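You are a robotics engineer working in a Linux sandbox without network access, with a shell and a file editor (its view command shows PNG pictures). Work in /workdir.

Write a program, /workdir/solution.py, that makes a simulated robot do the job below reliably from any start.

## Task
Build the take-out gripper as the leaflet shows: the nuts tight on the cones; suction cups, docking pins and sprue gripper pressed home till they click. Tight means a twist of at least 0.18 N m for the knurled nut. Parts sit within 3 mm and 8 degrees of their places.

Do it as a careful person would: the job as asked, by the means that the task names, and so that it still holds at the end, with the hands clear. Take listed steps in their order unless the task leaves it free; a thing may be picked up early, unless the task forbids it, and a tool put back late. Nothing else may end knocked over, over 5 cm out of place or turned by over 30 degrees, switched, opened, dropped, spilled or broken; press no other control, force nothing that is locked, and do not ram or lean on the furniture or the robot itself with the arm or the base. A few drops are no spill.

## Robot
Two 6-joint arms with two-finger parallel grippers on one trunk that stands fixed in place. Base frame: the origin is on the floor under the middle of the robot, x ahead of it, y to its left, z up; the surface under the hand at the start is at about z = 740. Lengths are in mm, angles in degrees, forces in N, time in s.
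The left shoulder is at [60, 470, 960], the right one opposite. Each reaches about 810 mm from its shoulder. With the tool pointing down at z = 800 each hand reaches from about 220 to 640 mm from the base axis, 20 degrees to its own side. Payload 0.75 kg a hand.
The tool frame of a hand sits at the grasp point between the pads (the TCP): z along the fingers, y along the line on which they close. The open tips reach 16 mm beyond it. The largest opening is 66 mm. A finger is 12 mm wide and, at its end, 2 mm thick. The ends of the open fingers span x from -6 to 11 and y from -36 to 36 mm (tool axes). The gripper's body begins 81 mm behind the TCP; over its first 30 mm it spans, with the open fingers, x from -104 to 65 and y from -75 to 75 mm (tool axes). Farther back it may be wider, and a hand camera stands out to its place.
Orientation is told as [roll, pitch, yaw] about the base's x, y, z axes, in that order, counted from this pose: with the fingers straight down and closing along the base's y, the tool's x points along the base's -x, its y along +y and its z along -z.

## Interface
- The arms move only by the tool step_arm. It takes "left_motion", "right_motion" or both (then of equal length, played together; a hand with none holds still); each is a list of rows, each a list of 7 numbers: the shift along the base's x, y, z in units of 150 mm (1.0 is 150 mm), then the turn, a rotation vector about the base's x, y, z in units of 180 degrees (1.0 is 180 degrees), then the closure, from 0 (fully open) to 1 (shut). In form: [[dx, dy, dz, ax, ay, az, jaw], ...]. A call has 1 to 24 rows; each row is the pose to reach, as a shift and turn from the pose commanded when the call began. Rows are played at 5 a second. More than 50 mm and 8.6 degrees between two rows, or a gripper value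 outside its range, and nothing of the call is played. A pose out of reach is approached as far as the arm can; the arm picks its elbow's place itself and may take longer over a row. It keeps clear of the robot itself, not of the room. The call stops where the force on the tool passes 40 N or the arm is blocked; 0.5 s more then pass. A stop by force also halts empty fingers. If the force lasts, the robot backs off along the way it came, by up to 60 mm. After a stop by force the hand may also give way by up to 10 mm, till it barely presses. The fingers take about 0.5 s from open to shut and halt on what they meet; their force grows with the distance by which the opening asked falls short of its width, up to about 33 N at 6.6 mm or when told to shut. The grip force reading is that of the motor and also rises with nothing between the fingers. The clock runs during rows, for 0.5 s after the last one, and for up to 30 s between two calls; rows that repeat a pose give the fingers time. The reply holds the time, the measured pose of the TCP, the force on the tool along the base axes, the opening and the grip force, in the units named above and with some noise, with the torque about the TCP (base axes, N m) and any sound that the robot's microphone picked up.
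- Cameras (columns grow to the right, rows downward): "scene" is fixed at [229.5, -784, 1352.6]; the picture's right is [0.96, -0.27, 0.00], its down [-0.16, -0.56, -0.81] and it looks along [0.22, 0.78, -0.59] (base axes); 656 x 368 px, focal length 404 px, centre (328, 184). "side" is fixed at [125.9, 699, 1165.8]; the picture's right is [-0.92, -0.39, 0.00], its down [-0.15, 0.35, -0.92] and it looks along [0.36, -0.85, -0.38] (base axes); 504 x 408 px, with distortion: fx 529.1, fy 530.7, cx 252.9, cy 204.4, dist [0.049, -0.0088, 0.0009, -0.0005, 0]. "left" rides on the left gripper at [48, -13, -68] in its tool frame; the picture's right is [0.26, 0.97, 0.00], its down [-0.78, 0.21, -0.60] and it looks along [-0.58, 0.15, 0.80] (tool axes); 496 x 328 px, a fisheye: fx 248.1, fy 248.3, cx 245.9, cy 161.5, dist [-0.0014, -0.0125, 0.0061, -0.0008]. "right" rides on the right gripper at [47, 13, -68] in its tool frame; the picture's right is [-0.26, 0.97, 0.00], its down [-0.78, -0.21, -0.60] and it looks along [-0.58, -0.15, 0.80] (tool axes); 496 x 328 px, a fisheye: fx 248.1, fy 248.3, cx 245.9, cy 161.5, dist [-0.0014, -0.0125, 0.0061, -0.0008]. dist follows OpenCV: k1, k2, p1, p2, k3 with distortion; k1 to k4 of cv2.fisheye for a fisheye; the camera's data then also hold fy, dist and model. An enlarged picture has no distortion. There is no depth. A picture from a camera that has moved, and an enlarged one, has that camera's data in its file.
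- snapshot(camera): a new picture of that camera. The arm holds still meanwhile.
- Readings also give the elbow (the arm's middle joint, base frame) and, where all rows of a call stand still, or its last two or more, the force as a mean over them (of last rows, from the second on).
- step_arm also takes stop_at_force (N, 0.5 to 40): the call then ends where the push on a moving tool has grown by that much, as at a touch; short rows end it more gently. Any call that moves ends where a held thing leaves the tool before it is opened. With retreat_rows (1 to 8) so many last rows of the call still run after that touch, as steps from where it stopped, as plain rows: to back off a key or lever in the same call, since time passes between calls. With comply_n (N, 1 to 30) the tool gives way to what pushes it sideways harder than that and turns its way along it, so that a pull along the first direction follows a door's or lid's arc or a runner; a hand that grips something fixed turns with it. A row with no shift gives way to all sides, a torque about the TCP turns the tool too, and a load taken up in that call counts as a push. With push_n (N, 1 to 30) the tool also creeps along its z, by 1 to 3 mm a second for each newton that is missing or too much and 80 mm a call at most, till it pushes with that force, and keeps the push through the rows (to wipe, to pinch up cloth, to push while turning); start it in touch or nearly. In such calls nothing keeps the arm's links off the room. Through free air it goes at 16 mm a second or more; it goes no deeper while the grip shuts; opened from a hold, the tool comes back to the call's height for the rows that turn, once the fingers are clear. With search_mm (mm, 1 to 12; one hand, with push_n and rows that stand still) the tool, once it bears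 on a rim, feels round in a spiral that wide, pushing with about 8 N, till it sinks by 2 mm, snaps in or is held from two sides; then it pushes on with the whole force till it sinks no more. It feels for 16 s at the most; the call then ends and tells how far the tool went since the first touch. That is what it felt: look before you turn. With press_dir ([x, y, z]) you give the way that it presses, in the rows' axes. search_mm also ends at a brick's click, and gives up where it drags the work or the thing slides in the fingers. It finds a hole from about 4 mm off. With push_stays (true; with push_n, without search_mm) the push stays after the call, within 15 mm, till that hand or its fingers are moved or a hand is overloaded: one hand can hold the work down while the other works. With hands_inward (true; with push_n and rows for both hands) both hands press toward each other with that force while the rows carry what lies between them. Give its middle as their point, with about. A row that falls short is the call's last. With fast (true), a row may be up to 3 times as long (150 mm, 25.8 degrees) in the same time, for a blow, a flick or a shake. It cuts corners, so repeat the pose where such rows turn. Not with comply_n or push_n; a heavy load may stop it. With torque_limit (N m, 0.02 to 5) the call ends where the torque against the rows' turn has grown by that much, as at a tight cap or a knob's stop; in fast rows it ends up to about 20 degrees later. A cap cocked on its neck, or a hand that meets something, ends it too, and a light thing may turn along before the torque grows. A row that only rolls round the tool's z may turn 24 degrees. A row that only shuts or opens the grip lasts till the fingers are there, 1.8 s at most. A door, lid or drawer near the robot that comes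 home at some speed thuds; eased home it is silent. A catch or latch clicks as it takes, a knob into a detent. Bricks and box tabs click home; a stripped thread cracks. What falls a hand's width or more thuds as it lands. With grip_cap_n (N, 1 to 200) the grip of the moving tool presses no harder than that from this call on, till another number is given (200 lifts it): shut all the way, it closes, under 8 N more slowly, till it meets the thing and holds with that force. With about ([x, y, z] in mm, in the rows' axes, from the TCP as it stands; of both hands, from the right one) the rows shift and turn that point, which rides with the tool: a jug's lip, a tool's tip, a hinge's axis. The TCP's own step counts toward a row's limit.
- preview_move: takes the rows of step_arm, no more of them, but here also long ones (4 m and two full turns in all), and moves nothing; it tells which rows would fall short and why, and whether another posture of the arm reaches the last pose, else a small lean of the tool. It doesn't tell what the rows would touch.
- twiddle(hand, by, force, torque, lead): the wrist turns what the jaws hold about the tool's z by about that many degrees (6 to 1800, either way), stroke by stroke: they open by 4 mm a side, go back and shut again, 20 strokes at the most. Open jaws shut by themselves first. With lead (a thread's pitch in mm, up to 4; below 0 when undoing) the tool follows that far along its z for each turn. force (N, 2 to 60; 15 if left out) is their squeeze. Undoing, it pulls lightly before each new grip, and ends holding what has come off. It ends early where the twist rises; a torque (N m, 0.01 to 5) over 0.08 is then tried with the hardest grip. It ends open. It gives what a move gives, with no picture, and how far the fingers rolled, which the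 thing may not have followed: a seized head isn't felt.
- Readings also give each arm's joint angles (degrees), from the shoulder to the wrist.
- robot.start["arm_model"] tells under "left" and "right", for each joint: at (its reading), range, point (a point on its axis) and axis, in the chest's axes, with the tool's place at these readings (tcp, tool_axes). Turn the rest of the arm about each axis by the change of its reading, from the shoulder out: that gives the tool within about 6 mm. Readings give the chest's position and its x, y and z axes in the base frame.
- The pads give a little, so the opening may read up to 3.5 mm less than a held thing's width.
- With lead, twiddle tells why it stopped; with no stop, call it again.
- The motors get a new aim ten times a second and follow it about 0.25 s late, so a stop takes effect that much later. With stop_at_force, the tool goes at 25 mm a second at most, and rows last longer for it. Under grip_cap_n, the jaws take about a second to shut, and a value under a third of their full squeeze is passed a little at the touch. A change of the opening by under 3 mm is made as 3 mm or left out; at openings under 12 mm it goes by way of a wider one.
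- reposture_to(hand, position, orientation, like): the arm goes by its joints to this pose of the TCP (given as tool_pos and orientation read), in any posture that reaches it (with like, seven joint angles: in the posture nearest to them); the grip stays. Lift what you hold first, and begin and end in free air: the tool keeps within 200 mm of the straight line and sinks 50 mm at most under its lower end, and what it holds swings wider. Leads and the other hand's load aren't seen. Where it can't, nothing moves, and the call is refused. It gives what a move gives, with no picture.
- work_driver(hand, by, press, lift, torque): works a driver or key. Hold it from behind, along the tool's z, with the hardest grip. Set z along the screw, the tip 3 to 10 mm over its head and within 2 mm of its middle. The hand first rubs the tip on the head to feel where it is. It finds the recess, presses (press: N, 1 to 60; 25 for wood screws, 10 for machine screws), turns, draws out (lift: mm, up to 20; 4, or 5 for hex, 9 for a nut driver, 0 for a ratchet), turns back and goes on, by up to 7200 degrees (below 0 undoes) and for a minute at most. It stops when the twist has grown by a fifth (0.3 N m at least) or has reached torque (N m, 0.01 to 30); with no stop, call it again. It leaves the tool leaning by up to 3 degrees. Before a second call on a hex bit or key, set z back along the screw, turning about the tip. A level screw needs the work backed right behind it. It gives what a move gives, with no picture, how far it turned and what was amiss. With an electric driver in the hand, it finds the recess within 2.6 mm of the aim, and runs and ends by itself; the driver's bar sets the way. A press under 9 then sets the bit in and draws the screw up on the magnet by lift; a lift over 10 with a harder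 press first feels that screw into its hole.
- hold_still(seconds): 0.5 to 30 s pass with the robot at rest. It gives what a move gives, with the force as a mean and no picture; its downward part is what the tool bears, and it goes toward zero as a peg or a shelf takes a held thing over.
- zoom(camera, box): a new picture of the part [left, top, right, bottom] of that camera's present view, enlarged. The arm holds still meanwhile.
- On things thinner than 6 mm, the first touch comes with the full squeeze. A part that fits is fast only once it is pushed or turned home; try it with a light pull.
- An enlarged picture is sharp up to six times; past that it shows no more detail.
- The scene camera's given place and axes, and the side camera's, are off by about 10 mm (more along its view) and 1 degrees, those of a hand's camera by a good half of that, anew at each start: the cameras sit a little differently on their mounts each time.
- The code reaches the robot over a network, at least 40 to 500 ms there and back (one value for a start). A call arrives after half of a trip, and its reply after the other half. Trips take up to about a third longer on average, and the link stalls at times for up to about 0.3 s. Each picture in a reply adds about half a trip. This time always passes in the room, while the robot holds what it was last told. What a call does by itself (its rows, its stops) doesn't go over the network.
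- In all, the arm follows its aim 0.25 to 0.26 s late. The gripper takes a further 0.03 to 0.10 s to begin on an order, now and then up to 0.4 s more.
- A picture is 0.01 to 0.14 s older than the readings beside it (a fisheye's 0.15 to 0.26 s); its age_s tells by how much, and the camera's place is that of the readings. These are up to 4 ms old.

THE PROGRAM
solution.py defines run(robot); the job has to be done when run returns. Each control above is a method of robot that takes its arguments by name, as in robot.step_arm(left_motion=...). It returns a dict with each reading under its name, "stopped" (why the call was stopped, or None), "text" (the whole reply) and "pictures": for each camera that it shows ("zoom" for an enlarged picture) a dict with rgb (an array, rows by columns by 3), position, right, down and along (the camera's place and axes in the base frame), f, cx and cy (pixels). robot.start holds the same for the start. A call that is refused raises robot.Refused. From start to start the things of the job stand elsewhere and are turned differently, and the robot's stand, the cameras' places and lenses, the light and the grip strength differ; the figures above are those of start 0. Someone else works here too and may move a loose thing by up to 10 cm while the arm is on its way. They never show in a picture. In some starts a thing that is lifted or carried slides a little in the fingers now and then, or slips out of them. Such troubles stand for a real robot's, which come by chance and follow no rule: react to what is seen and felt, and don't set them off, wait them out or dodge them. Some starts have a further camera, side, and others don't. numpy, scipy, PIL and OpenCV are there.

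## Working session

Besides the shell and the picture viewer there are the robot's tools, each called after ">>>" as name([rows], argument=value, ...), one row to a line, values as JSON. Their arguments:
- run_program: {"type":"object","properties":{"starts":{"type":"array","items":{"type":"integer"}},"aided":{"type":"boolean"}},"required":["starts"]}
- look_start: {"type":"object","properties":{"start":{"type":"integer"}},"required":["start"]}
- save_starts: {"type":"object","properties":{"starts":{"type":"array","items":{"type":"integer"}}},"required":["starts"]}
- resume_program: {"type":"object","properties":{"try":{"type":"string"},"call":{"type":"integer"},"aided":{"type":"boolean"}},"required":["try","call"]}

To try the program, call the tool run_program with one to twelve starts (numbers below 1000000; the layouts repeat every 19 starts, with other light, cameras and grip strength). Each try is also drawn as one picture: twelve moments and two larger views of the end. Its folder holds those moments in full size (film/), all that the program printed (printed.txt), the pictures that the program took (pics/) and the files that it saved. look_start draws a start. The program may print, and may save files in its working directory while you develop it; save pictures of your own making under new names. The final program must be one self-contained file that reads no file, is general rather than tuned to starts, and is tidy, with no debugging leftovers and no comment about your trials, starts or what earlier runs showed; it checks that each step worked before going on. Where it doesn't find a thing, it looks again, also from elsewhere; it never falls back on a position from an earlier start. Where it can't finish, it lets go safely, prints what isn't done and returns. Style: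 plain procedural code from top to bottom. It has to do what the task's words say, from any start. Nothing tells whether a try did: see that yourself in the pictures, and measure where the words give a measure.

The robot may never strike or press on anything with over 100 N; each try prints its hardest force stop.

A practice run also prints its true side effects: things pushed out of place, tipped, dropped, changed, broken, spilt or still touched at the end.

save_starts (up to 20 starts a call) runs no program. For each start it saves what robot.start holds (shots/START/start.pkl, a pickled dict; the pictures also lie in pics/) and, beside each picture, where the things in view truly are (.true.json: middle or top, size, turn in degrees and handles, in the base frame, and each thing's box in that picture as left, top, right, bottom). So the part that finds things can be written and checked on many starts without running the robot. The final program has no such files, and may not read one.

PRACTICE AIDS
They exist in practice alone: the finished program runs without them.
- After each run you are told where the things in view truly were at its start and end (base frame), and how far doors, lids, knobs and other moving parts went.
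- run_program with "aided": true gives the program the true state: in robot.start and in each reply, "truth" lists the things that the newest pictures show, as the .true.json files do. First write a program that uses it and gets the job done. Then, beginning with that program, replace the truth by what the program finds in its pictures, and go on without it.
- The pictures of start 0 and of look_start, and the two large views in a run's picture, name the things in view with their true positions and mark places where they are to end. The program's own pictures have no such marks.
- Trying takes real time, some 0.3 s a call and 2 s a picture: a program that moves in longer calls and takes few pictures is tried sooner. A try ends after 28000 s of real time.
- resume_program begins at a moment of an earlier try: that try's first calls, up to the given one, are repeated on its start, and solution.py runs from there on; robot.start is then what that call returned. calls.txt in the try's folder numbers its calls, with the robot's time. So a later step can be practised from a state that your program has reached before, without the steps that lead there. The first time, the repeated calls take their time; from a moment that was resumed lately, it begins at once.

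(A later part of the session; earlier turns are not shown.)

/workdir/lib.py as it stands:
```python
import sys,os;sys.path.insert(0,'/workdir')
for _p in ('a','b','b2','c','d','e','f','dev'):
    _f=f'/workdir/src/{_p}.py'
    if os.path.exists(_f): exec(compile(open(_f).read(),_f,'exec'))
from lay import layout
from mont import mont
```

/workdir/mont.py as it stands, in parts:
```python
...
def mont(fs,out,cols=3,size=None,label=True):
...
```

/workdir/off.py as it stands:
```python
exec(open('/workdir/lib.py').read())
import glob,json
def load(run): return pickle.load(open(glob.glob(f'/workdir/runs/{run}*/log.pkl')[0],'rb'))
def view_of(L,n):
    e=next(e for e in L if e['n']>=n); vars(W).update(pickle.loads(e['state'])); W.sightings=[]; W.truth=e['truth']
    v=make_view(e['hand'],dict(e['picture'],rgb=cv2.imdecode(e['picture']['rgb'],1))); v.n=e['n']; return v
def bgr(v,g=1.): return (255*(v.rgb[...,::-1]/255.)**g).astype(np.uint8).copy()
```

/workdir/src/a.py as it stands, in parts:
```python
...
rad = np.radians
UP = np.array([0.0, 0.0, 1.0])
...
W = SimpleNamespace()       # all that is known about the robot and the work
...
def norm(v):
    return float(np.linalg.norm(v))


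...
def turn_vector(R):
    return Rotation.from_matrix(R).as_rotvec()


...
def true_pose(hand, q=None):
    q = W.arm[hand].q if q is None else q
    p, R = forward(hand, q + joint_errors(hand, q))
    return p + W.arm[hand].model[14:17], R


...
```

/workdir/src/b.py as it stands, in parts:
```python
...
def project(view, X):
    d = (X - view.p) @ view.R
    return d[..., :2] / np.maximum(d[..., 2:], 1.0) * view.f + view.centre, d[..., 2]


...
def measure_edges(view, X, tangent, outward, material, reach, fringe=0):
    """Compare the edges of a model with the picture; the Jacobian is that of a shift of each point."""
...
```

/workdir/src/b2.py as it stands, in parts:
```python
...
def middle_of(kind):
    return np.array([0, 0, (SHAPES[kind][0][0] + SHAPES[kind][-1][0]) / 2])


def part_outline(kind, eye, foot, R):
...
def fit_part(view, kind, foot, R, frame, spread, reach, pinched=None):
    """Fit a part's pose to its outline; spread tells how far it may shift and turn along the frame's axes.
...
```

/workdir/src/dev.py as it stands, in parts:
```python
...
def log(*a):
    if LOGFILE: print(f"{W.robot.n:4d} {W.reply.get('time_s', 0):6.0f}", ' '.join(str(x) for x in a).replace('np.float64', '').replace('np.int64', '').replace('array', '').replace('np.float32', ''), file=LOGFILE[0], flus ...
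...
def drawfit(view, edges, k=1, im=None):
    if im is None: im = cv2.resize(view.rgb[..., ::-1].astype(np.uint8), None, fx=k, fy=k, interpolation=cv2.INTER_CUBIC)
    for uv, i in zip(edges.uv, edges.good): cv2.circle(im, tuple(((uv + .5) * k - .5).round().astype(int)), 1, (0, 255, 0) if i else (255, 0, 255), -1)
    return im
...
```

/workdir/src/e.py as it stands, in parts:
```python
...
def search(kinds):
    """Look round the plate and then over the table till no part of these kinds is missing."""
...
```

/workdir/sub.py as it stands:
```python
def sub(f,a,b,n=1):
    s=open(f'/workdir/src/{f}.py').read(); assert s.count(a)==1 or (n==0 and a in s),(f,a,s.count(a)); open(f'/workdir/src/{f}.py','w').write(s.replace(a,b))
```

```bash
cd /workdir && cat > seg.sh <<'E'
# usage: seg.sh run from to
awk -v a=$2 -v b=$3 '$1>=a && $1<=b' runs/$1/log.txt | grep -v "  plate \|shot" | sed 's/  */ /g; s/(\[ /([/g; s/ Tz [-0-9.]*//; s/stopped in row/row/; s/(the readings.*//; s/; the commanded.*//' | cut -c1-${4:-150}
E
chmod +x seg.sh; grep -n "plan cup" runs/013_start14/log.txt | cut -c1-150; ./seg.sh 013_start14 925 1000
```

```text
353: 877   1406 plan cup [ 568.  -326.1  740. ] [-42.  -43.5  46. ] right score -0.7 shift None z [ 0.2  0.1 -1. ] [-42.  -43.5  46. ]
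369: 912   1451 plan cup [ 466.9 -135.7  740. ] [ 42.  -43.5  46. ] right score -2.1 shift None z [ 0.3  0.2 -0.9] [ 42.  -43.5  46. ]
 926 1468 inhand cup [ 7.7 -0.1 24.2] (([-0. , -0.1, 0.1]), ([0. , -0.1, -0. ]), (0.85), (17))
 932 1474 aimed [-0. -0.2 -0.2] [-0.2 -0.3 10.6]
 933 1475 entering 56.0 err [2.6 0.9 3. ] F [2.6 2.1 8.4] gap 21.6
 934 1476 push 5 56.1 err [ 2.5 0.8 10.3] F [-0.9 -1.9 7.7] gap 21.6
 935 1478 push 9 56.0 err [ 2.4 0.7 10.2] F [ 0.7 0.7 12.4] gap 21.6
 936 1479 push 13 56.0 err [ 2.2 0.6 10.2] F [ 2.1 1.1 15.9] gap 21.6
 937 1481 push 17 55.8 err [ 1.5 -0.2 10. ] F [-2.1 -4.1 17.7] gap 21.6
 938 1482 push 21 54.4 err [ 1.5 -0.7 8.6] F [ 5. 4.1 23. ] gap 21.6
 943 1486 inhand cup [ 7.6 -0.2 24.3] (([-1. , -0.1, -1.3]), ([0. , -0.9, -0. ]), (0.85), (17))
 950 1493 aimed [-0.2 0.3 0.3] [-0.6 0.7 11.7]
 951 1495 entering 54.8 err [-0.1 0.3 1.3] F [2.1 4.6 4.4] gap 21.4
 952 1496 push 5 54.1 err [0.4 0.6 7.8] F [-3.4 -3. 2.9] gap 21.4
 953 1497 push 9 54.0 err [0.3 0.3 7.7] F [2.7 2.9 1.9] gap 21.3
 954 1499 push 13 53.4 err [0.3 0.4 7.1] F [ 0.2 -0.2 11.6] gap 21.4
 955 1500 push 17 46.5 err [-1.1 -0.8 0.3] F [ 6.4 5. 13.6] gap 25.1
 956 1502 push 21 44.4 err [-0.8 -0.4 -1.9] F [-0.9 -2.2 21.9] gap 25.3
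 961 1506 inhand cup [ 6.6 -0.3 23. ] (([-2. , -0.1, -0.4]), ([0. , -1.6, -0. ]), (0.95), (19))
 968 1513 aimed [ 1.7 -0.1 -0.2] [ 2.7 1.5 13.4]
 969 1515 entering 56.8 err [0.2 0. 3.7] F [7.3 8.8 0.7] gap 25.3
 970 1516 push 5 56.1 err [-0.1 -1.2 10.3] F [-5.6 -5.6 7. ] gap 25.3
 971 1518 push 9 56.0 err [ 0.2 -0.8 10.2] F [-0.3 -1.6 12.2] gap 25.3
 972 1519 push 13 55.9 err [ 0.1 -0.7 10.1] F [-2.9 -5. 14.2] gap 25.3
 973 1520 push 17 55.8 err [ 0.4 -0.4 10.1] F [-5.4 -7. 19.1] gap 25.3
 974 1522 push 21 48.6 err [-4.4 -2.5 2.9] F [2.7 2.7 9.5] gap 25.3
 979 1526 inhand cup [ 4.6 -0.4 22.6] (([-4. , -0.8, 1.6]), ([0.1, 0.2, -0. ]), (0.7), (14))
 979 1526 inhand cup [ 4.6 -0.4 22.6] (([-1.3, -0.9, -1.7]), ([0.1, 14.6, -0. ]), (0.95), (18))
 981 1528 aimed [-1.8 -0.1 -0.3] [-1.8 0.3 16.2]
 982 1530 entering 59.3 err [0.1 1. 6.3] F [-5.2 -5.7 6.5] gap 25.2
 983 1531 push 5 58.6 err [-0.3 0.3 12.9] F [-3.8 -3. 5.8] gap 25.2
 984 1533 push 9 57.7 err [-0.3 -0.2 12. ] F [-6.1 -6.5 13.6] gap 25.2
 985 1534 push 13 52.9 err [-0.3 -3.2 7.3] F [ 0.6 -0.2 8.6] gap 25.3
 986 1536 push 17 24.5 err [ -5.4 -8.5 -20.7] F [ 0.4 -0.1 0.2] gap 23.2
 987 1537 push 21 6.4 err [ -5.9 -10.1 -38.8] F [-7. -9.5 22.3] gap 22.4
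 992 1543 inhand cup [ 3.4 -1.3 20.9] (([1.3, -0. , 0.9]), ([0. , 0.7, -0. ]), (0.16), (3))
 992 1543 inhand cup [ 3.4 -1.3 20.9] (([-3.7, -0.1, -8. ]), ([0. , 14.9, -0. ]), (0.84), (16))
 999 1551 aimed [-0. 1.7 0.2] [-0.3 1.2 14.6]
1000 1552 entering 53.1 err [ 0.5 -0. -0.4] F [-4.2 -3.7 1.6] gap 22.3
```

```bash
cd /workdir && cat > cups.py <<'E'
import re,glob,sys
kind=sys.argv[2]
for d in sorted(glob.glob(f'runs/{sys.argv[1]}*'),key=lambda d:int(d.split('start')[1])):
    out='';on=False;n=0
    for l in open(d+'/log.txt'):
        if ' plan ' in l:
            on=' plan '+kind in l
            if on:
                z=re.search(r' z \[(.*?)\]',l).group(1).split(); n=0
                import math; out+='\n  %s t%d '%(l.split()[0],round(math.degrees(math.asin(min(1,math.hypot(float(z[0]),float(z[1])))))))
        if not on or n>2: continue
        if 'shut err' in l: out+='g'+l.split()[-1]
        m=re.search(r'entering (\S+) err \[(.*?)\]',l)
        if m:
            n+=1; e=[float(x) for x in m.group(2).split()]
            if n<=2: out+=' | e%.1f(%.1f)'%(float(m.group(1)),(e[0]**2+e[1]**2)**.5)
        m=re.search(r'push (\d+) (\S+) err',l)
        if m: out+=' %.0f'%float(m.group(2))
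        if 'snap' in l: out+=' *'
    print(d[5:],re.sub(r'\n  \d+ t\d+ (?=\n|$)','',out))
E
python3 cups.py 013 cup | cut -c1-110
```

```text
013_start0 
  809 t0 g21.2 | e53.2(1.1) 48 47 * 46 46
  837 t13 g21.5 | e54.6(1.0) 50 47 47 * 46 46
  864 t0 g21.2 | e57.6(2.3) 55 50 47 * 46 46
  892 t21 g21.2 | e55.4(1.5) 51 47 46 * 46 46
013_start2 
  686 t0 g21.2 | e53.7(0.9) 53 52 47 46 * 45
  716 t21 g21.1 | e56.0(0.3) 53 48 46 * 46 46
  745 t21 g21.2 | e56.0(1.1) 56 56 56 56 55 | e55.3(1.4) 54 50 * 46 46
  821 t21 g0.0
  840 t17 g21.1 | e53.4(0.4) 49 48 48 47 46 | e54.0(0.2) 51 49 48 47 45
013_start3 
  898 t0 g21.3 | e56.2(0.9) 54 52 46 * 45 45
  930 t12 g20.7 | e55.5(1.4) 56 56 55 55 55 | e55.4(0.8) 55 55 55 55 55
  1026 t36 g21.5 | e58.7(2.7) 55 50 47 * 46 46
  1066 t17 g22.4 | e54.7(1.1) 50 47 * 46 46
013_start4 
  839 t0 g21.4 | e54.0(0.3) 53 47 * 45 45
  868 t0 g21.4 | e53.2(0.1) 53 46 45 * 44 44
  897 t18 g21.6 | e55.1(0.3) 55 55 55 46 46 | e49.8(1.0) 46 46 * 45 45
  953 t0 g21.2 | e55.1(0.7) 50 47 46 * 46 46
013_start5 
  860 t0 g21.5 | e56.5(1.4) 56 56 56 54 * 46
  892 t13 g22.0 | e56.8(0.9) 57 56 47 47 * 46
  920 t13 g22.0
  938 t0 g21.5 | e53.2(0.5) 48 46 * 45 45
  1028 t54 g21.1 | e55.8(2.4) 55 55 55 51 50 | e54.0(1.4) 53 51 50 50 50
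  1358 t17 g21.1 | e53.9(1.0) 52 51 51 51 51 | e54.8(1.2) 52 51 50 49 48
013_start7 
  1159 t33 g21.8 | e55.6(3.2) 56 55 55 55 53 | e58.4(2.3) 55 53 45 * 44 43
  1211 t46 g21.4 | e55.6(1.4) 52 48 48 47 * 46
  1238 t21 g21.4
  1258 t0 g21.1 | e50.8(0.6) 46 * 45 45
  1284 t18 g21.4
  1309 t21 g27.5 | e54.3(0.9) 54 54 34 28 28 | e55.0(0.4) 46 30 29 29 29
013_start8 
  802 t0 g21.4 | e53.8(0.5) 49 46 * 45 45
  840 t0 g21.2 | e54.1(0.3) 53 53 52 * 45 45
  869 t12 g21.4 | e55.0(0.6) 52 47 46 * 45 45
  896 t0 g21.4 | e53.8(0.4) 48 46 46 * 45 44
013_start12 
013_start14 
  877 t13 g21.6 | e54.7(1.1) 55 55 46 46 * 45
  912 t21 g21.6 | e56.0(2.8) 56 56 56 56 54 | e54.8(0.3) 54 54 53 46 44
013_start15 
  1143 t34 g21.7 | e55.3(0.6) 55 54 46 46 45 | e57.1(0.1) 49 48 48 * 48 47
  1189 t8 g21.3 | e61.2(4.5) 61 56 56 47 46 | e56.7(4.4) 56 56 56 56 56
  1283 t21 g21.3 | e56.5(2.3) 56 56 56 47 * 46
  1373 t31 g21.3 | e56.6(1.4) 56 56 56 56 56 | e57.7(0.9) 57 57 56 48 * 46
013_start16 
  820 t21 g21.6 | e52.5(0.7) 48 48 47 * 46 46
  851 t36 g22.1 | e57.7(2.3) 56 49 * 48 47
  882 t40 g21.6 | e58.0(1.1) 58 58 58 53 * 48
013_start18 
  1042 t34 g20.9 | e54.2(0.5) 54 54 46 43 43 | e56.8(0.9) 52 48 * 47 47
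  1088 t33 g21.1 | e53.4(1.3) 53 47 46 44 44 | e50.2(0.4) 48 47 47 * 46 46
  1137 t21 g20.9 | e54.4(0.9) 54 50 45 44 42 | e53.4(0.3) 52 48 47 46 45
  1257 t46 g21.8 | e52.6(1.1) 47 46 * 45 45
```

```bash
cd /workdir && cat > ih.py <<'E'
exec(open('off.py').read())
def crop(v,X,half,im=None,k=2):
    c=project(v,X)[0]*k; im=drawfit(v,SimpleNamespace(uv=[],good=[]),k) if im is None else im
    h=int(half*k*v.f/norm(X-v.p)); im=cv2.copyMakeBorder(im,h,h,h,h,0); x,y=int(c[0]),int(c[1]); return im[y:y+2*h,x:x+2*h]
def inhand(run,n,doubt=1.0):
    L=load(run); v=view_of(L,n); arm=W.arm[v.hand]; p,R=true_pose(v.hand,v.q); kind=arm.held.kind
    fit=fit_part(v,kind,p+R@arm.grip.foot,R@arm.grip.R,R,[doubt,.5,doubt,rad(.5),rad(1.5*doubt),rad(.5)],2.5*doubt,pinched=R[:,1])
    return crop(v,fit.foot+fit.R@middle_of(kind),28,drawfit(v,fit.edges,2))
if __name__=='__main__':
    mont([inhand(a.split(':')[0],int(a.split(':')[1])) for a in sys.argv[1:]],'v/a.png',3,330)
E
grep -h "inhand cup" runs/013_start0/log.txt | head -2 | cut -c1-30;  grep -h "inhand cup" runs/013_start18/log.txt | head -3 | cut -c1-30; python3 ih.py 013_start0/:$(grep "inhand cup" runs/013_start0/log.txt | sed -n 2p | awk '{print $1}') 013_start14/:926 013_start14/:943 013_start14/:961 013_start18/:$(grep "inhand cup" runs/013_start18/log.txt | sed -n 2p | awk '{print $1}') 013_start18/:$(grep "inhand cup" runs/013_start18/log.txt | sed -n 3p | awk '{print $1}') 2>&1 | tail -3
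```

```text
 820   1518    inhand cup [ 2.
 822   1522    inhand cup [ 2.
1056   1982    inhand cup [11.
1056   1982    inhand cup [11.
1058   1987    inhand cup [11.
    L=load(run); v=view_of(L,n); arm=W.arm[v.hand]; p,R=true_pose(v.hand,v.q); kind=arm.held.kind
  File "<string>", line 3, in load
IndexError: list index out of range
```

View /workdir/v/a.png

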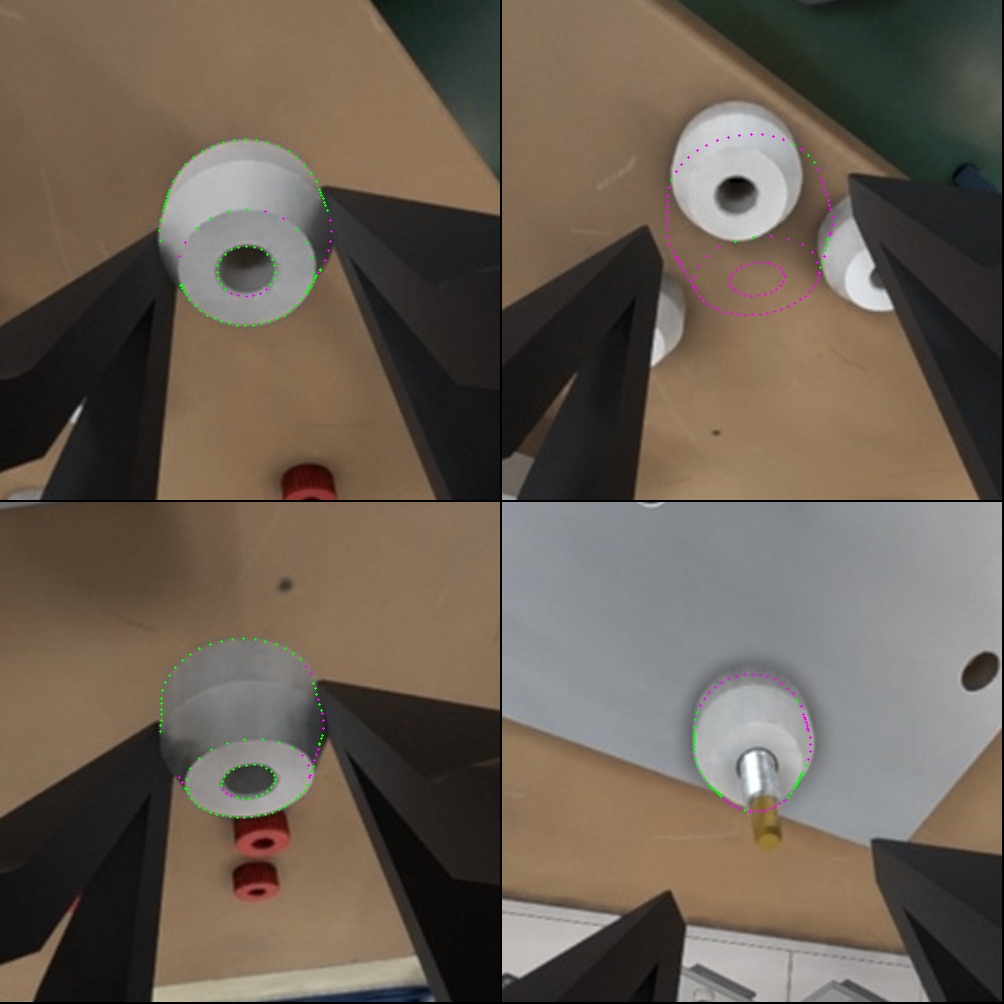

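```bash
cd /workdir && sed -i "s#^def load.*#def load(run): return pickle.load(open(f'/workdir/runs/{run}/log.pkl','rb'))#" off.py && python3 ih.py 013_start0:822 013_start14:926 013_start14:943 013_start14:961 013_start18:1056 013_start18:1058 2>&1 | tail -3
```

```text
(no output)
```

View /workdir/v/a.png

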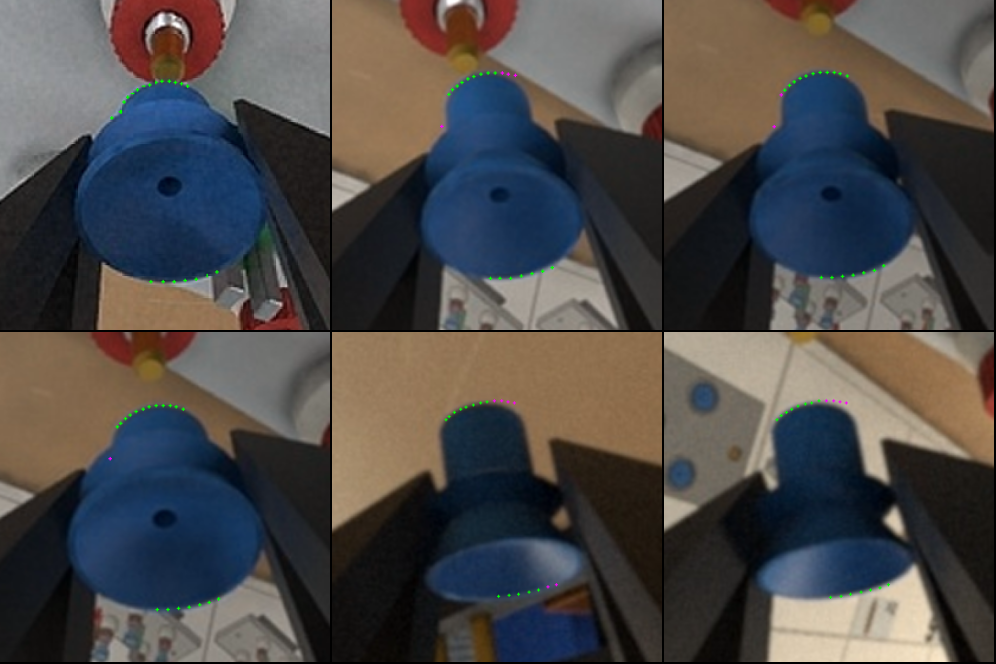

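```bash
cd /workdir && python3 - <<'E'
from sub import sub
sub('b2','''def fit_part(view, kind, foot, R, frame, spread, reach, pinched=None):
    """Fit a part's pose to its outline; spread tells how far it may shift and turn along the frame's axes.

    A cup that is pinched along some direction is oval; only what lies across that direction is used then.
    """
''','''def fit_part(view, kind, foot, R, frame, spread, reach, pinch=1.0):
    """Fit a part's pose to its outline; spread tells how far it may shift and turn along the frame's axes.

    A soft part is squeezed along the frame's y to the share of its width that pinch gives.
    """
    squeeze = frame @ np.diag([1.0, pinch, 1.0]) @ frame.T
''')
sub('b2','''        outline = part_outline(kind, view.p, fit.foot, fit.R)
        if kind == "cup" and pinched is not None:
            outline = [x[np.abs((outline[0] - fit.foot) @ pinched) < 6.5] for x in outline]
        edges = measure_edges(view, *outline, reach, int(3 * scale) + 1)
''','''        X, tangent, outward, material = part_outline(kind, np.linalg.solve(squeeze, view.p - fit.foot), 0 * UP, fit.R)
        edges = measure_edges(view, fit.foot + X @ squeeze, tangent @ squeeze, outward, material, reach, int(3 * scale) + 1)
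''')
sub('b2','edges.good.sum() / len(outline[0])','edges.good.sum() / len(X)')
E
cat > t10.py <<'E'
exec(open('ih.py').read().split("if __name__")[0])
ims=[]
for run in ('013_start0','013_start14','013_start18','013_start16','013_start8'):
    L=load(run); ns=[int(l.split()[0]) for l in open(f'runs/{run}/log.txt') if 'inhand cup' in l]; ns=sorted(set(ns))[:7:2]
    if run=='013_start14': ns=[926,961]
    for n in ns:
        v=view_of(L,n); arm=W.arm[v.hand]; p,R=true_pose(v.hand,v.q); res=[]
        for s in np.arange(.7,1.01,.02):
            fit=fit_part(v,'cup',p+R@arm.grip.foot,R@arm.grip.R,R,[1.5,.7,1.5,rad(.5),rad(3),rad(.5)],3,pinch=s); e=fit.edges
            res.append((np.mean(np.where(e.strength>.15,1/(1+(e.offset/.7)**2),0)),s,fit))
        q,s,fit=max(res,key=lambda r:r[0]); print(run[4:],n,arm.gap,round(s,2),round(q,2),R.T@(fit.foot-p)-arm.grip.foot,np.degrees(turn_vector(R.T @ fit.R @ arm.grip.R.T))[1].round(1),fit.edges.good.sum())
        ims.append(crop(v,fit.foot+fit.R@middle_of('cup'),24,drawfit(v,fit.edges,2)))
mont(ims[::3][:6],'v/a.png',3,330)
E
python3 t10.py
```

```text
start0 820 21.2 0.86 0.76 [-0.3  0.4 -1.5] 1.2 62
start0 847 21.5 0.88 0.76 [0.6 0.4 0.8] 1.0 73
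start0 874 21.2 0.84 0.72 [ 2.   1.3 -1.5] -2.1 55
start0 902 21.2 0.82 0.73 [ 0.9  0.4 -2.3] 0.6 66
start14 926 21.6 0.84 0.74 [-0.1 -0.7 -0. ] -1.4 67
start14 961 25.3 1.0 0.72 [-2.5 -0.2 -0.6] -8.9 65
start18 1056 20.9 0.84 0.6 [-1.4 -1.2 -0.7] 0.2 57
start18 1075 25.3 0.98 0.75 [-2.9 -0.9 -0.8] -5.6 67
start18 1104 21.1 0.84 0.69 [-0.3 -1.   0.7] -1.5 58
start18 1149 20.9 0.86 0.67 [-2.1 -0.5 -2. ] -3.7 66
start16 831 21.6 0.84 0.81 [-0.9 -0.6  0.8] -1.6 64
start16 863 22.1 0.82 0.65 [-1.1 -0.5  0.7] 0.4 42
start16 894 21.6 0.8 0.7 [-0.2 -0.3  0.1] 1.9 62
start8 814 21.4 0.86 0.74 [-0.2  1.  -0.7] 0.5 50
start8 852 21.2 0.86 0.79 [-0.2  0.9 -0.6] 0.4 51
start8 881 21.2 0.86 0.75 [-0.3  1.   0.3] -0.7 64
start8 907 21.4 0.88 0.74 [-0.8  0.5 -0.1] 0.7 51
```

View /workdir/v/a.png

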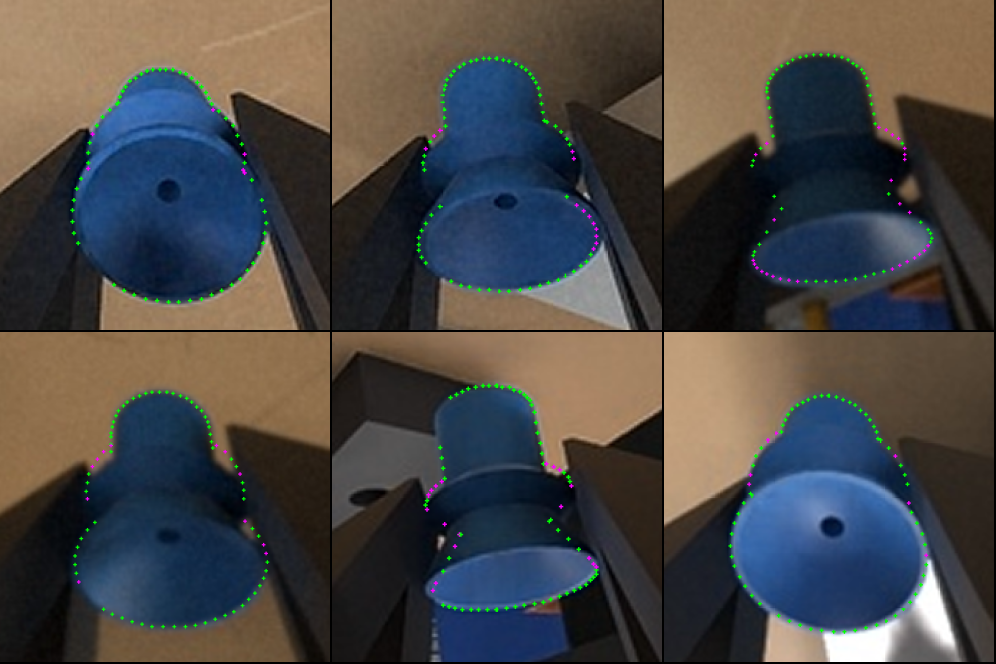

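```bash
cd /workdir && for s in 0 4 15 18 2; do awk '/CHECKPOINT sprue/{f=1} /CHECKPOINT cup/{f=0} f' runs/013_start$s/log.txt | awk '/entering/{n++; if(n<=5) printf "\n e%s/%s",$4,$NF} /push/&&n<=5{match($0,/F \[[^]]*\]/); z=substr($0,RSTART,RLENGTH); k=split(z,b,/[ \]]+/); printf " %s/%s/%dN",$5,$NF,b[k-1]} /snap/&&n<=5{printf " *"}'; echo; done; grep -h "jaws" runs/013_start{7,8,15,3,0}/log.txt -B1 | grep -v "^--" | sed 's/(\[.*TRUE//; s/  */ /g' | cut -c1-110
```

```text
 e53.2/25.5 47.5/25.5/2N 47.1/25.5/6N * 46.0/25.5/14N 45.8/25.5/18N
 e54.6/25.8 49.7/25.8/1N 46.9/25.8/12N 46.9/25.8/15N * 45.8/25.8/18N 45.7/25.8/23N
 e57.6/25.5 55.0/25.5/1N 49.6/25.5/2N 47.4/25.5/4N * 46.1/25.5/16N 46.0/25.5/18N
 e55.4/25.5 51.3/25.5/2N 46.6/25.5/6N 46.4/25.5/11N * 45.7/25.5/16N 45.7/25.5/19N

 e54.0/21.4 52.7/21.4/6N 46.7/25.4/5N * 45.2/25.8/15N 45.1/25.8/21N
 e53.2/21.4 52.8/21.4/2N 45.6/25.2/8N 45.4/25.6/10N * 44.3/25.6/17N 44.2/25.6/23N
 e55.1/21.6 55.0/21.6/9N 55.0/21.6/10N 54.9/21.6/15N 45.7/24.1/11N 45.7/25.8/13N
 e49.8/25.8 46.4/25.8/9N 46.2/25.8/12N * 45.3/25.8/16N 45.2/25.8/21N
 e55.1/25.4 49.8/25.4/1N 46.7/25.4/8N 46.3/25.4/15N * 45.6/25.4/16N 45.5/25.4/21N

 e55.3/25.8 55.2/25.8/0N 54.3/25.8/3N 46.5/25.8/11N 46.4/25.8/10N 44.9/25.8/23N
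 e57.1/25.8 48.7/25.8/5N 48.4/25.8/10N 48.2/25.8/15N * 47.5/25.8/16N 47.4/25.8/21N
 e61.2/21.3 60.7/21.3/0N 56.4/21.3/1N 55.9/21.3/9N 46.9/25.1/10N 46.4/25.5/11N
 e56.7/25.5 56.4/25.5/7N 56.2/25.5/12N 56.1/25.5/15N 56.0/25.5/17N 56.0/25.1/23N
 e56.5/25.1 56.4/25.1/6N 56.3/25.5/12N 56.2/25.5/15N 56.2/25.5/17N 56.1/25.5/22N

 e54.2/20.9 54.1/20.9/5N 53.9/20.9/10N 45.7/25.1/9N 43.4/25.3/15N 43.2/25.3/22N
 e56.8/25.3 52.0/25.3/3N 48.2/25.3/7N * 46.8/25.3/14N 46.7/25.3/17N
 e53.4/21.1 53.0/21.1/3N 46.9/25.5/7N 46.3/25.5/11N 44.2/25.5/17N 44.1/25.5/21N
 e50.2/25.5 47.5/25.5/3N 47.0/25.5/9N 46.9/25.5/14N * 46.1/25.3/14N 46.1/25.5/20N
 e54.4/20.9 53.9/20.9/5N 49.9/24.2/5N 45.0/24.9/11N 43.6/24.2/15N 42.5/24.2/19N

 e53.7/21.2 53.2/21.2/6N 52.1/21.2/11N 46.6/24.8/9N 46.4/25.4/11N * 45.3/25.4/21N
 e56.0/21.1 52.8/23.6/2N 48.1/25.2/3N 46.5/25.2/13N * 45.8/25.2/15N 45.7/25.2/19N
 e56.0/25.6 55.8/25.6/3N 55.7/25.6/9N 55.6/25.6/14N 55.5/25.6/17N 55.3/25.6/21N
 e55.3/25.6 53.8/25.6/0N 49.5/25.6/1N * 46.1/25.6/17N 46.1/25.6/12N
 e53.4/25.2 49.1/25.2/5N 48.3/25.2/14N 47.8/25.2/18N 46.8/25.0/21N 45.5/25.0/26N
1090 1800 inspect sprue [593. -62.8 740. ] (', [594.0, -59.0, 780.0], -167.0, 0)
1090 1800 jaws 81.0 0.5184601
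1092 1806 inspect sprue [593. -62.8 740. ] (', [594.0, -59.0, 780.0], -167.0, 0)
1092 1806 jaws -87.0 0.66120005
1094 1808 inspect sprue [593.6 -62.7 740. ] (', [594.0, -59.0, 780.0], -167.0, 0)
1094 1808 jaws -79.5 0.7495436
1123 1861 inspect sprue [555.1 -13.8 783.4] (', [557.0, -12.0, 818.0], 137.0, 4)
1123 1861 jaws 39.0 0.5423655
1126 1872 inspect sprue [556. -14.3 783.4] (', [555.0, -11.0, 817.0], 137.0, 0)
1126 1872 jaws 19.5 0.48923895
1129 1884 inspect sprue [554.6 -12.8 783.4] (', [555.0, -11.0, 817.0], 137.0, 0)
1129 1884 jaws 58.5 0.5625938
 721 1164 inspect sprue [ 374.7 -100. 740. ] (', [373.0, -102.0, 780.0], -147.0, 0)
 721 1164 jaws -43.5 0.508068
 724 1172 inspect sprue [375.8 -99. 740. ] (', [373.0, -102.0, 780.0], -147.0, 0)
 724 1172 jaws -67.5 0.7168447
1116 1855 inspect sprue [ 579.2 -168.7 740. ] (', [579.0, -167.0, 780.0], -99.0, 0)
1116 1855 jaws -25.5 0.7011801
 870 1680 inspect sprue [ 642.9 -281.3 740. ] (', [641.0, -278.0, 780.0], 104.0, 0)
 870 1680 jaws 12.000000000000002 0.6288363
 873 1688 inspect sprue [ 642.9 -281.3 740. ] (', [641.0, -278.0, 780.0], 104.0, 0)
 873 1688 jaws 13.5 0.71059287
 777 1435 inspect sprue [ 387.8 -198.7 740. ] (', [388.0, -202.0, 780.0], -132.0, 0)
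 777 1435 jaws -46.5 0.60935104
 779 1441 inspect sprue [ 387.7 -199.4 740. ] (', [388.0, -202.0, 780.0], -132.0, 0)
 779 1441 jaws -43.5 0.63635457
 782 1451 inspect sprue [ 387.4 -199.9 740. ] (', [388.0, -202.0, 780.0], -132.0, 0)
 782 1451 jaws -43.5 0.63499385
```

```bash
cd /workdir && cat > t11.py <<'E'
exec(open('ih.py').read().split("if __name__")[0])
ims=[]
for run,n in (('013_start15',1116),('013_start8',724),('013_start0',782)):
    L=load(run); v=view_of(L,n); part=[p for p in W.parts if p.kind=='sprue'][0]
    ims.append(crop(v,part.foot+62*UP,38))
    m=[int(l.split()[0]) for l in open(f'runs/{run}/log.txt') if 'inhand sprue' in l][1]
    v=view_of(L,m); ims.append(bgr(v))
    m=[int(l.split()[0]) for l in open(f'runs/{run}/log.txt') if 'in place sprue' in l][0]
    v=view_of(L,m); ims.append(bgr(v))
mont(ims,'v/a.png',3,330)
E
python3 t11.py
```

```text
(no output)
```

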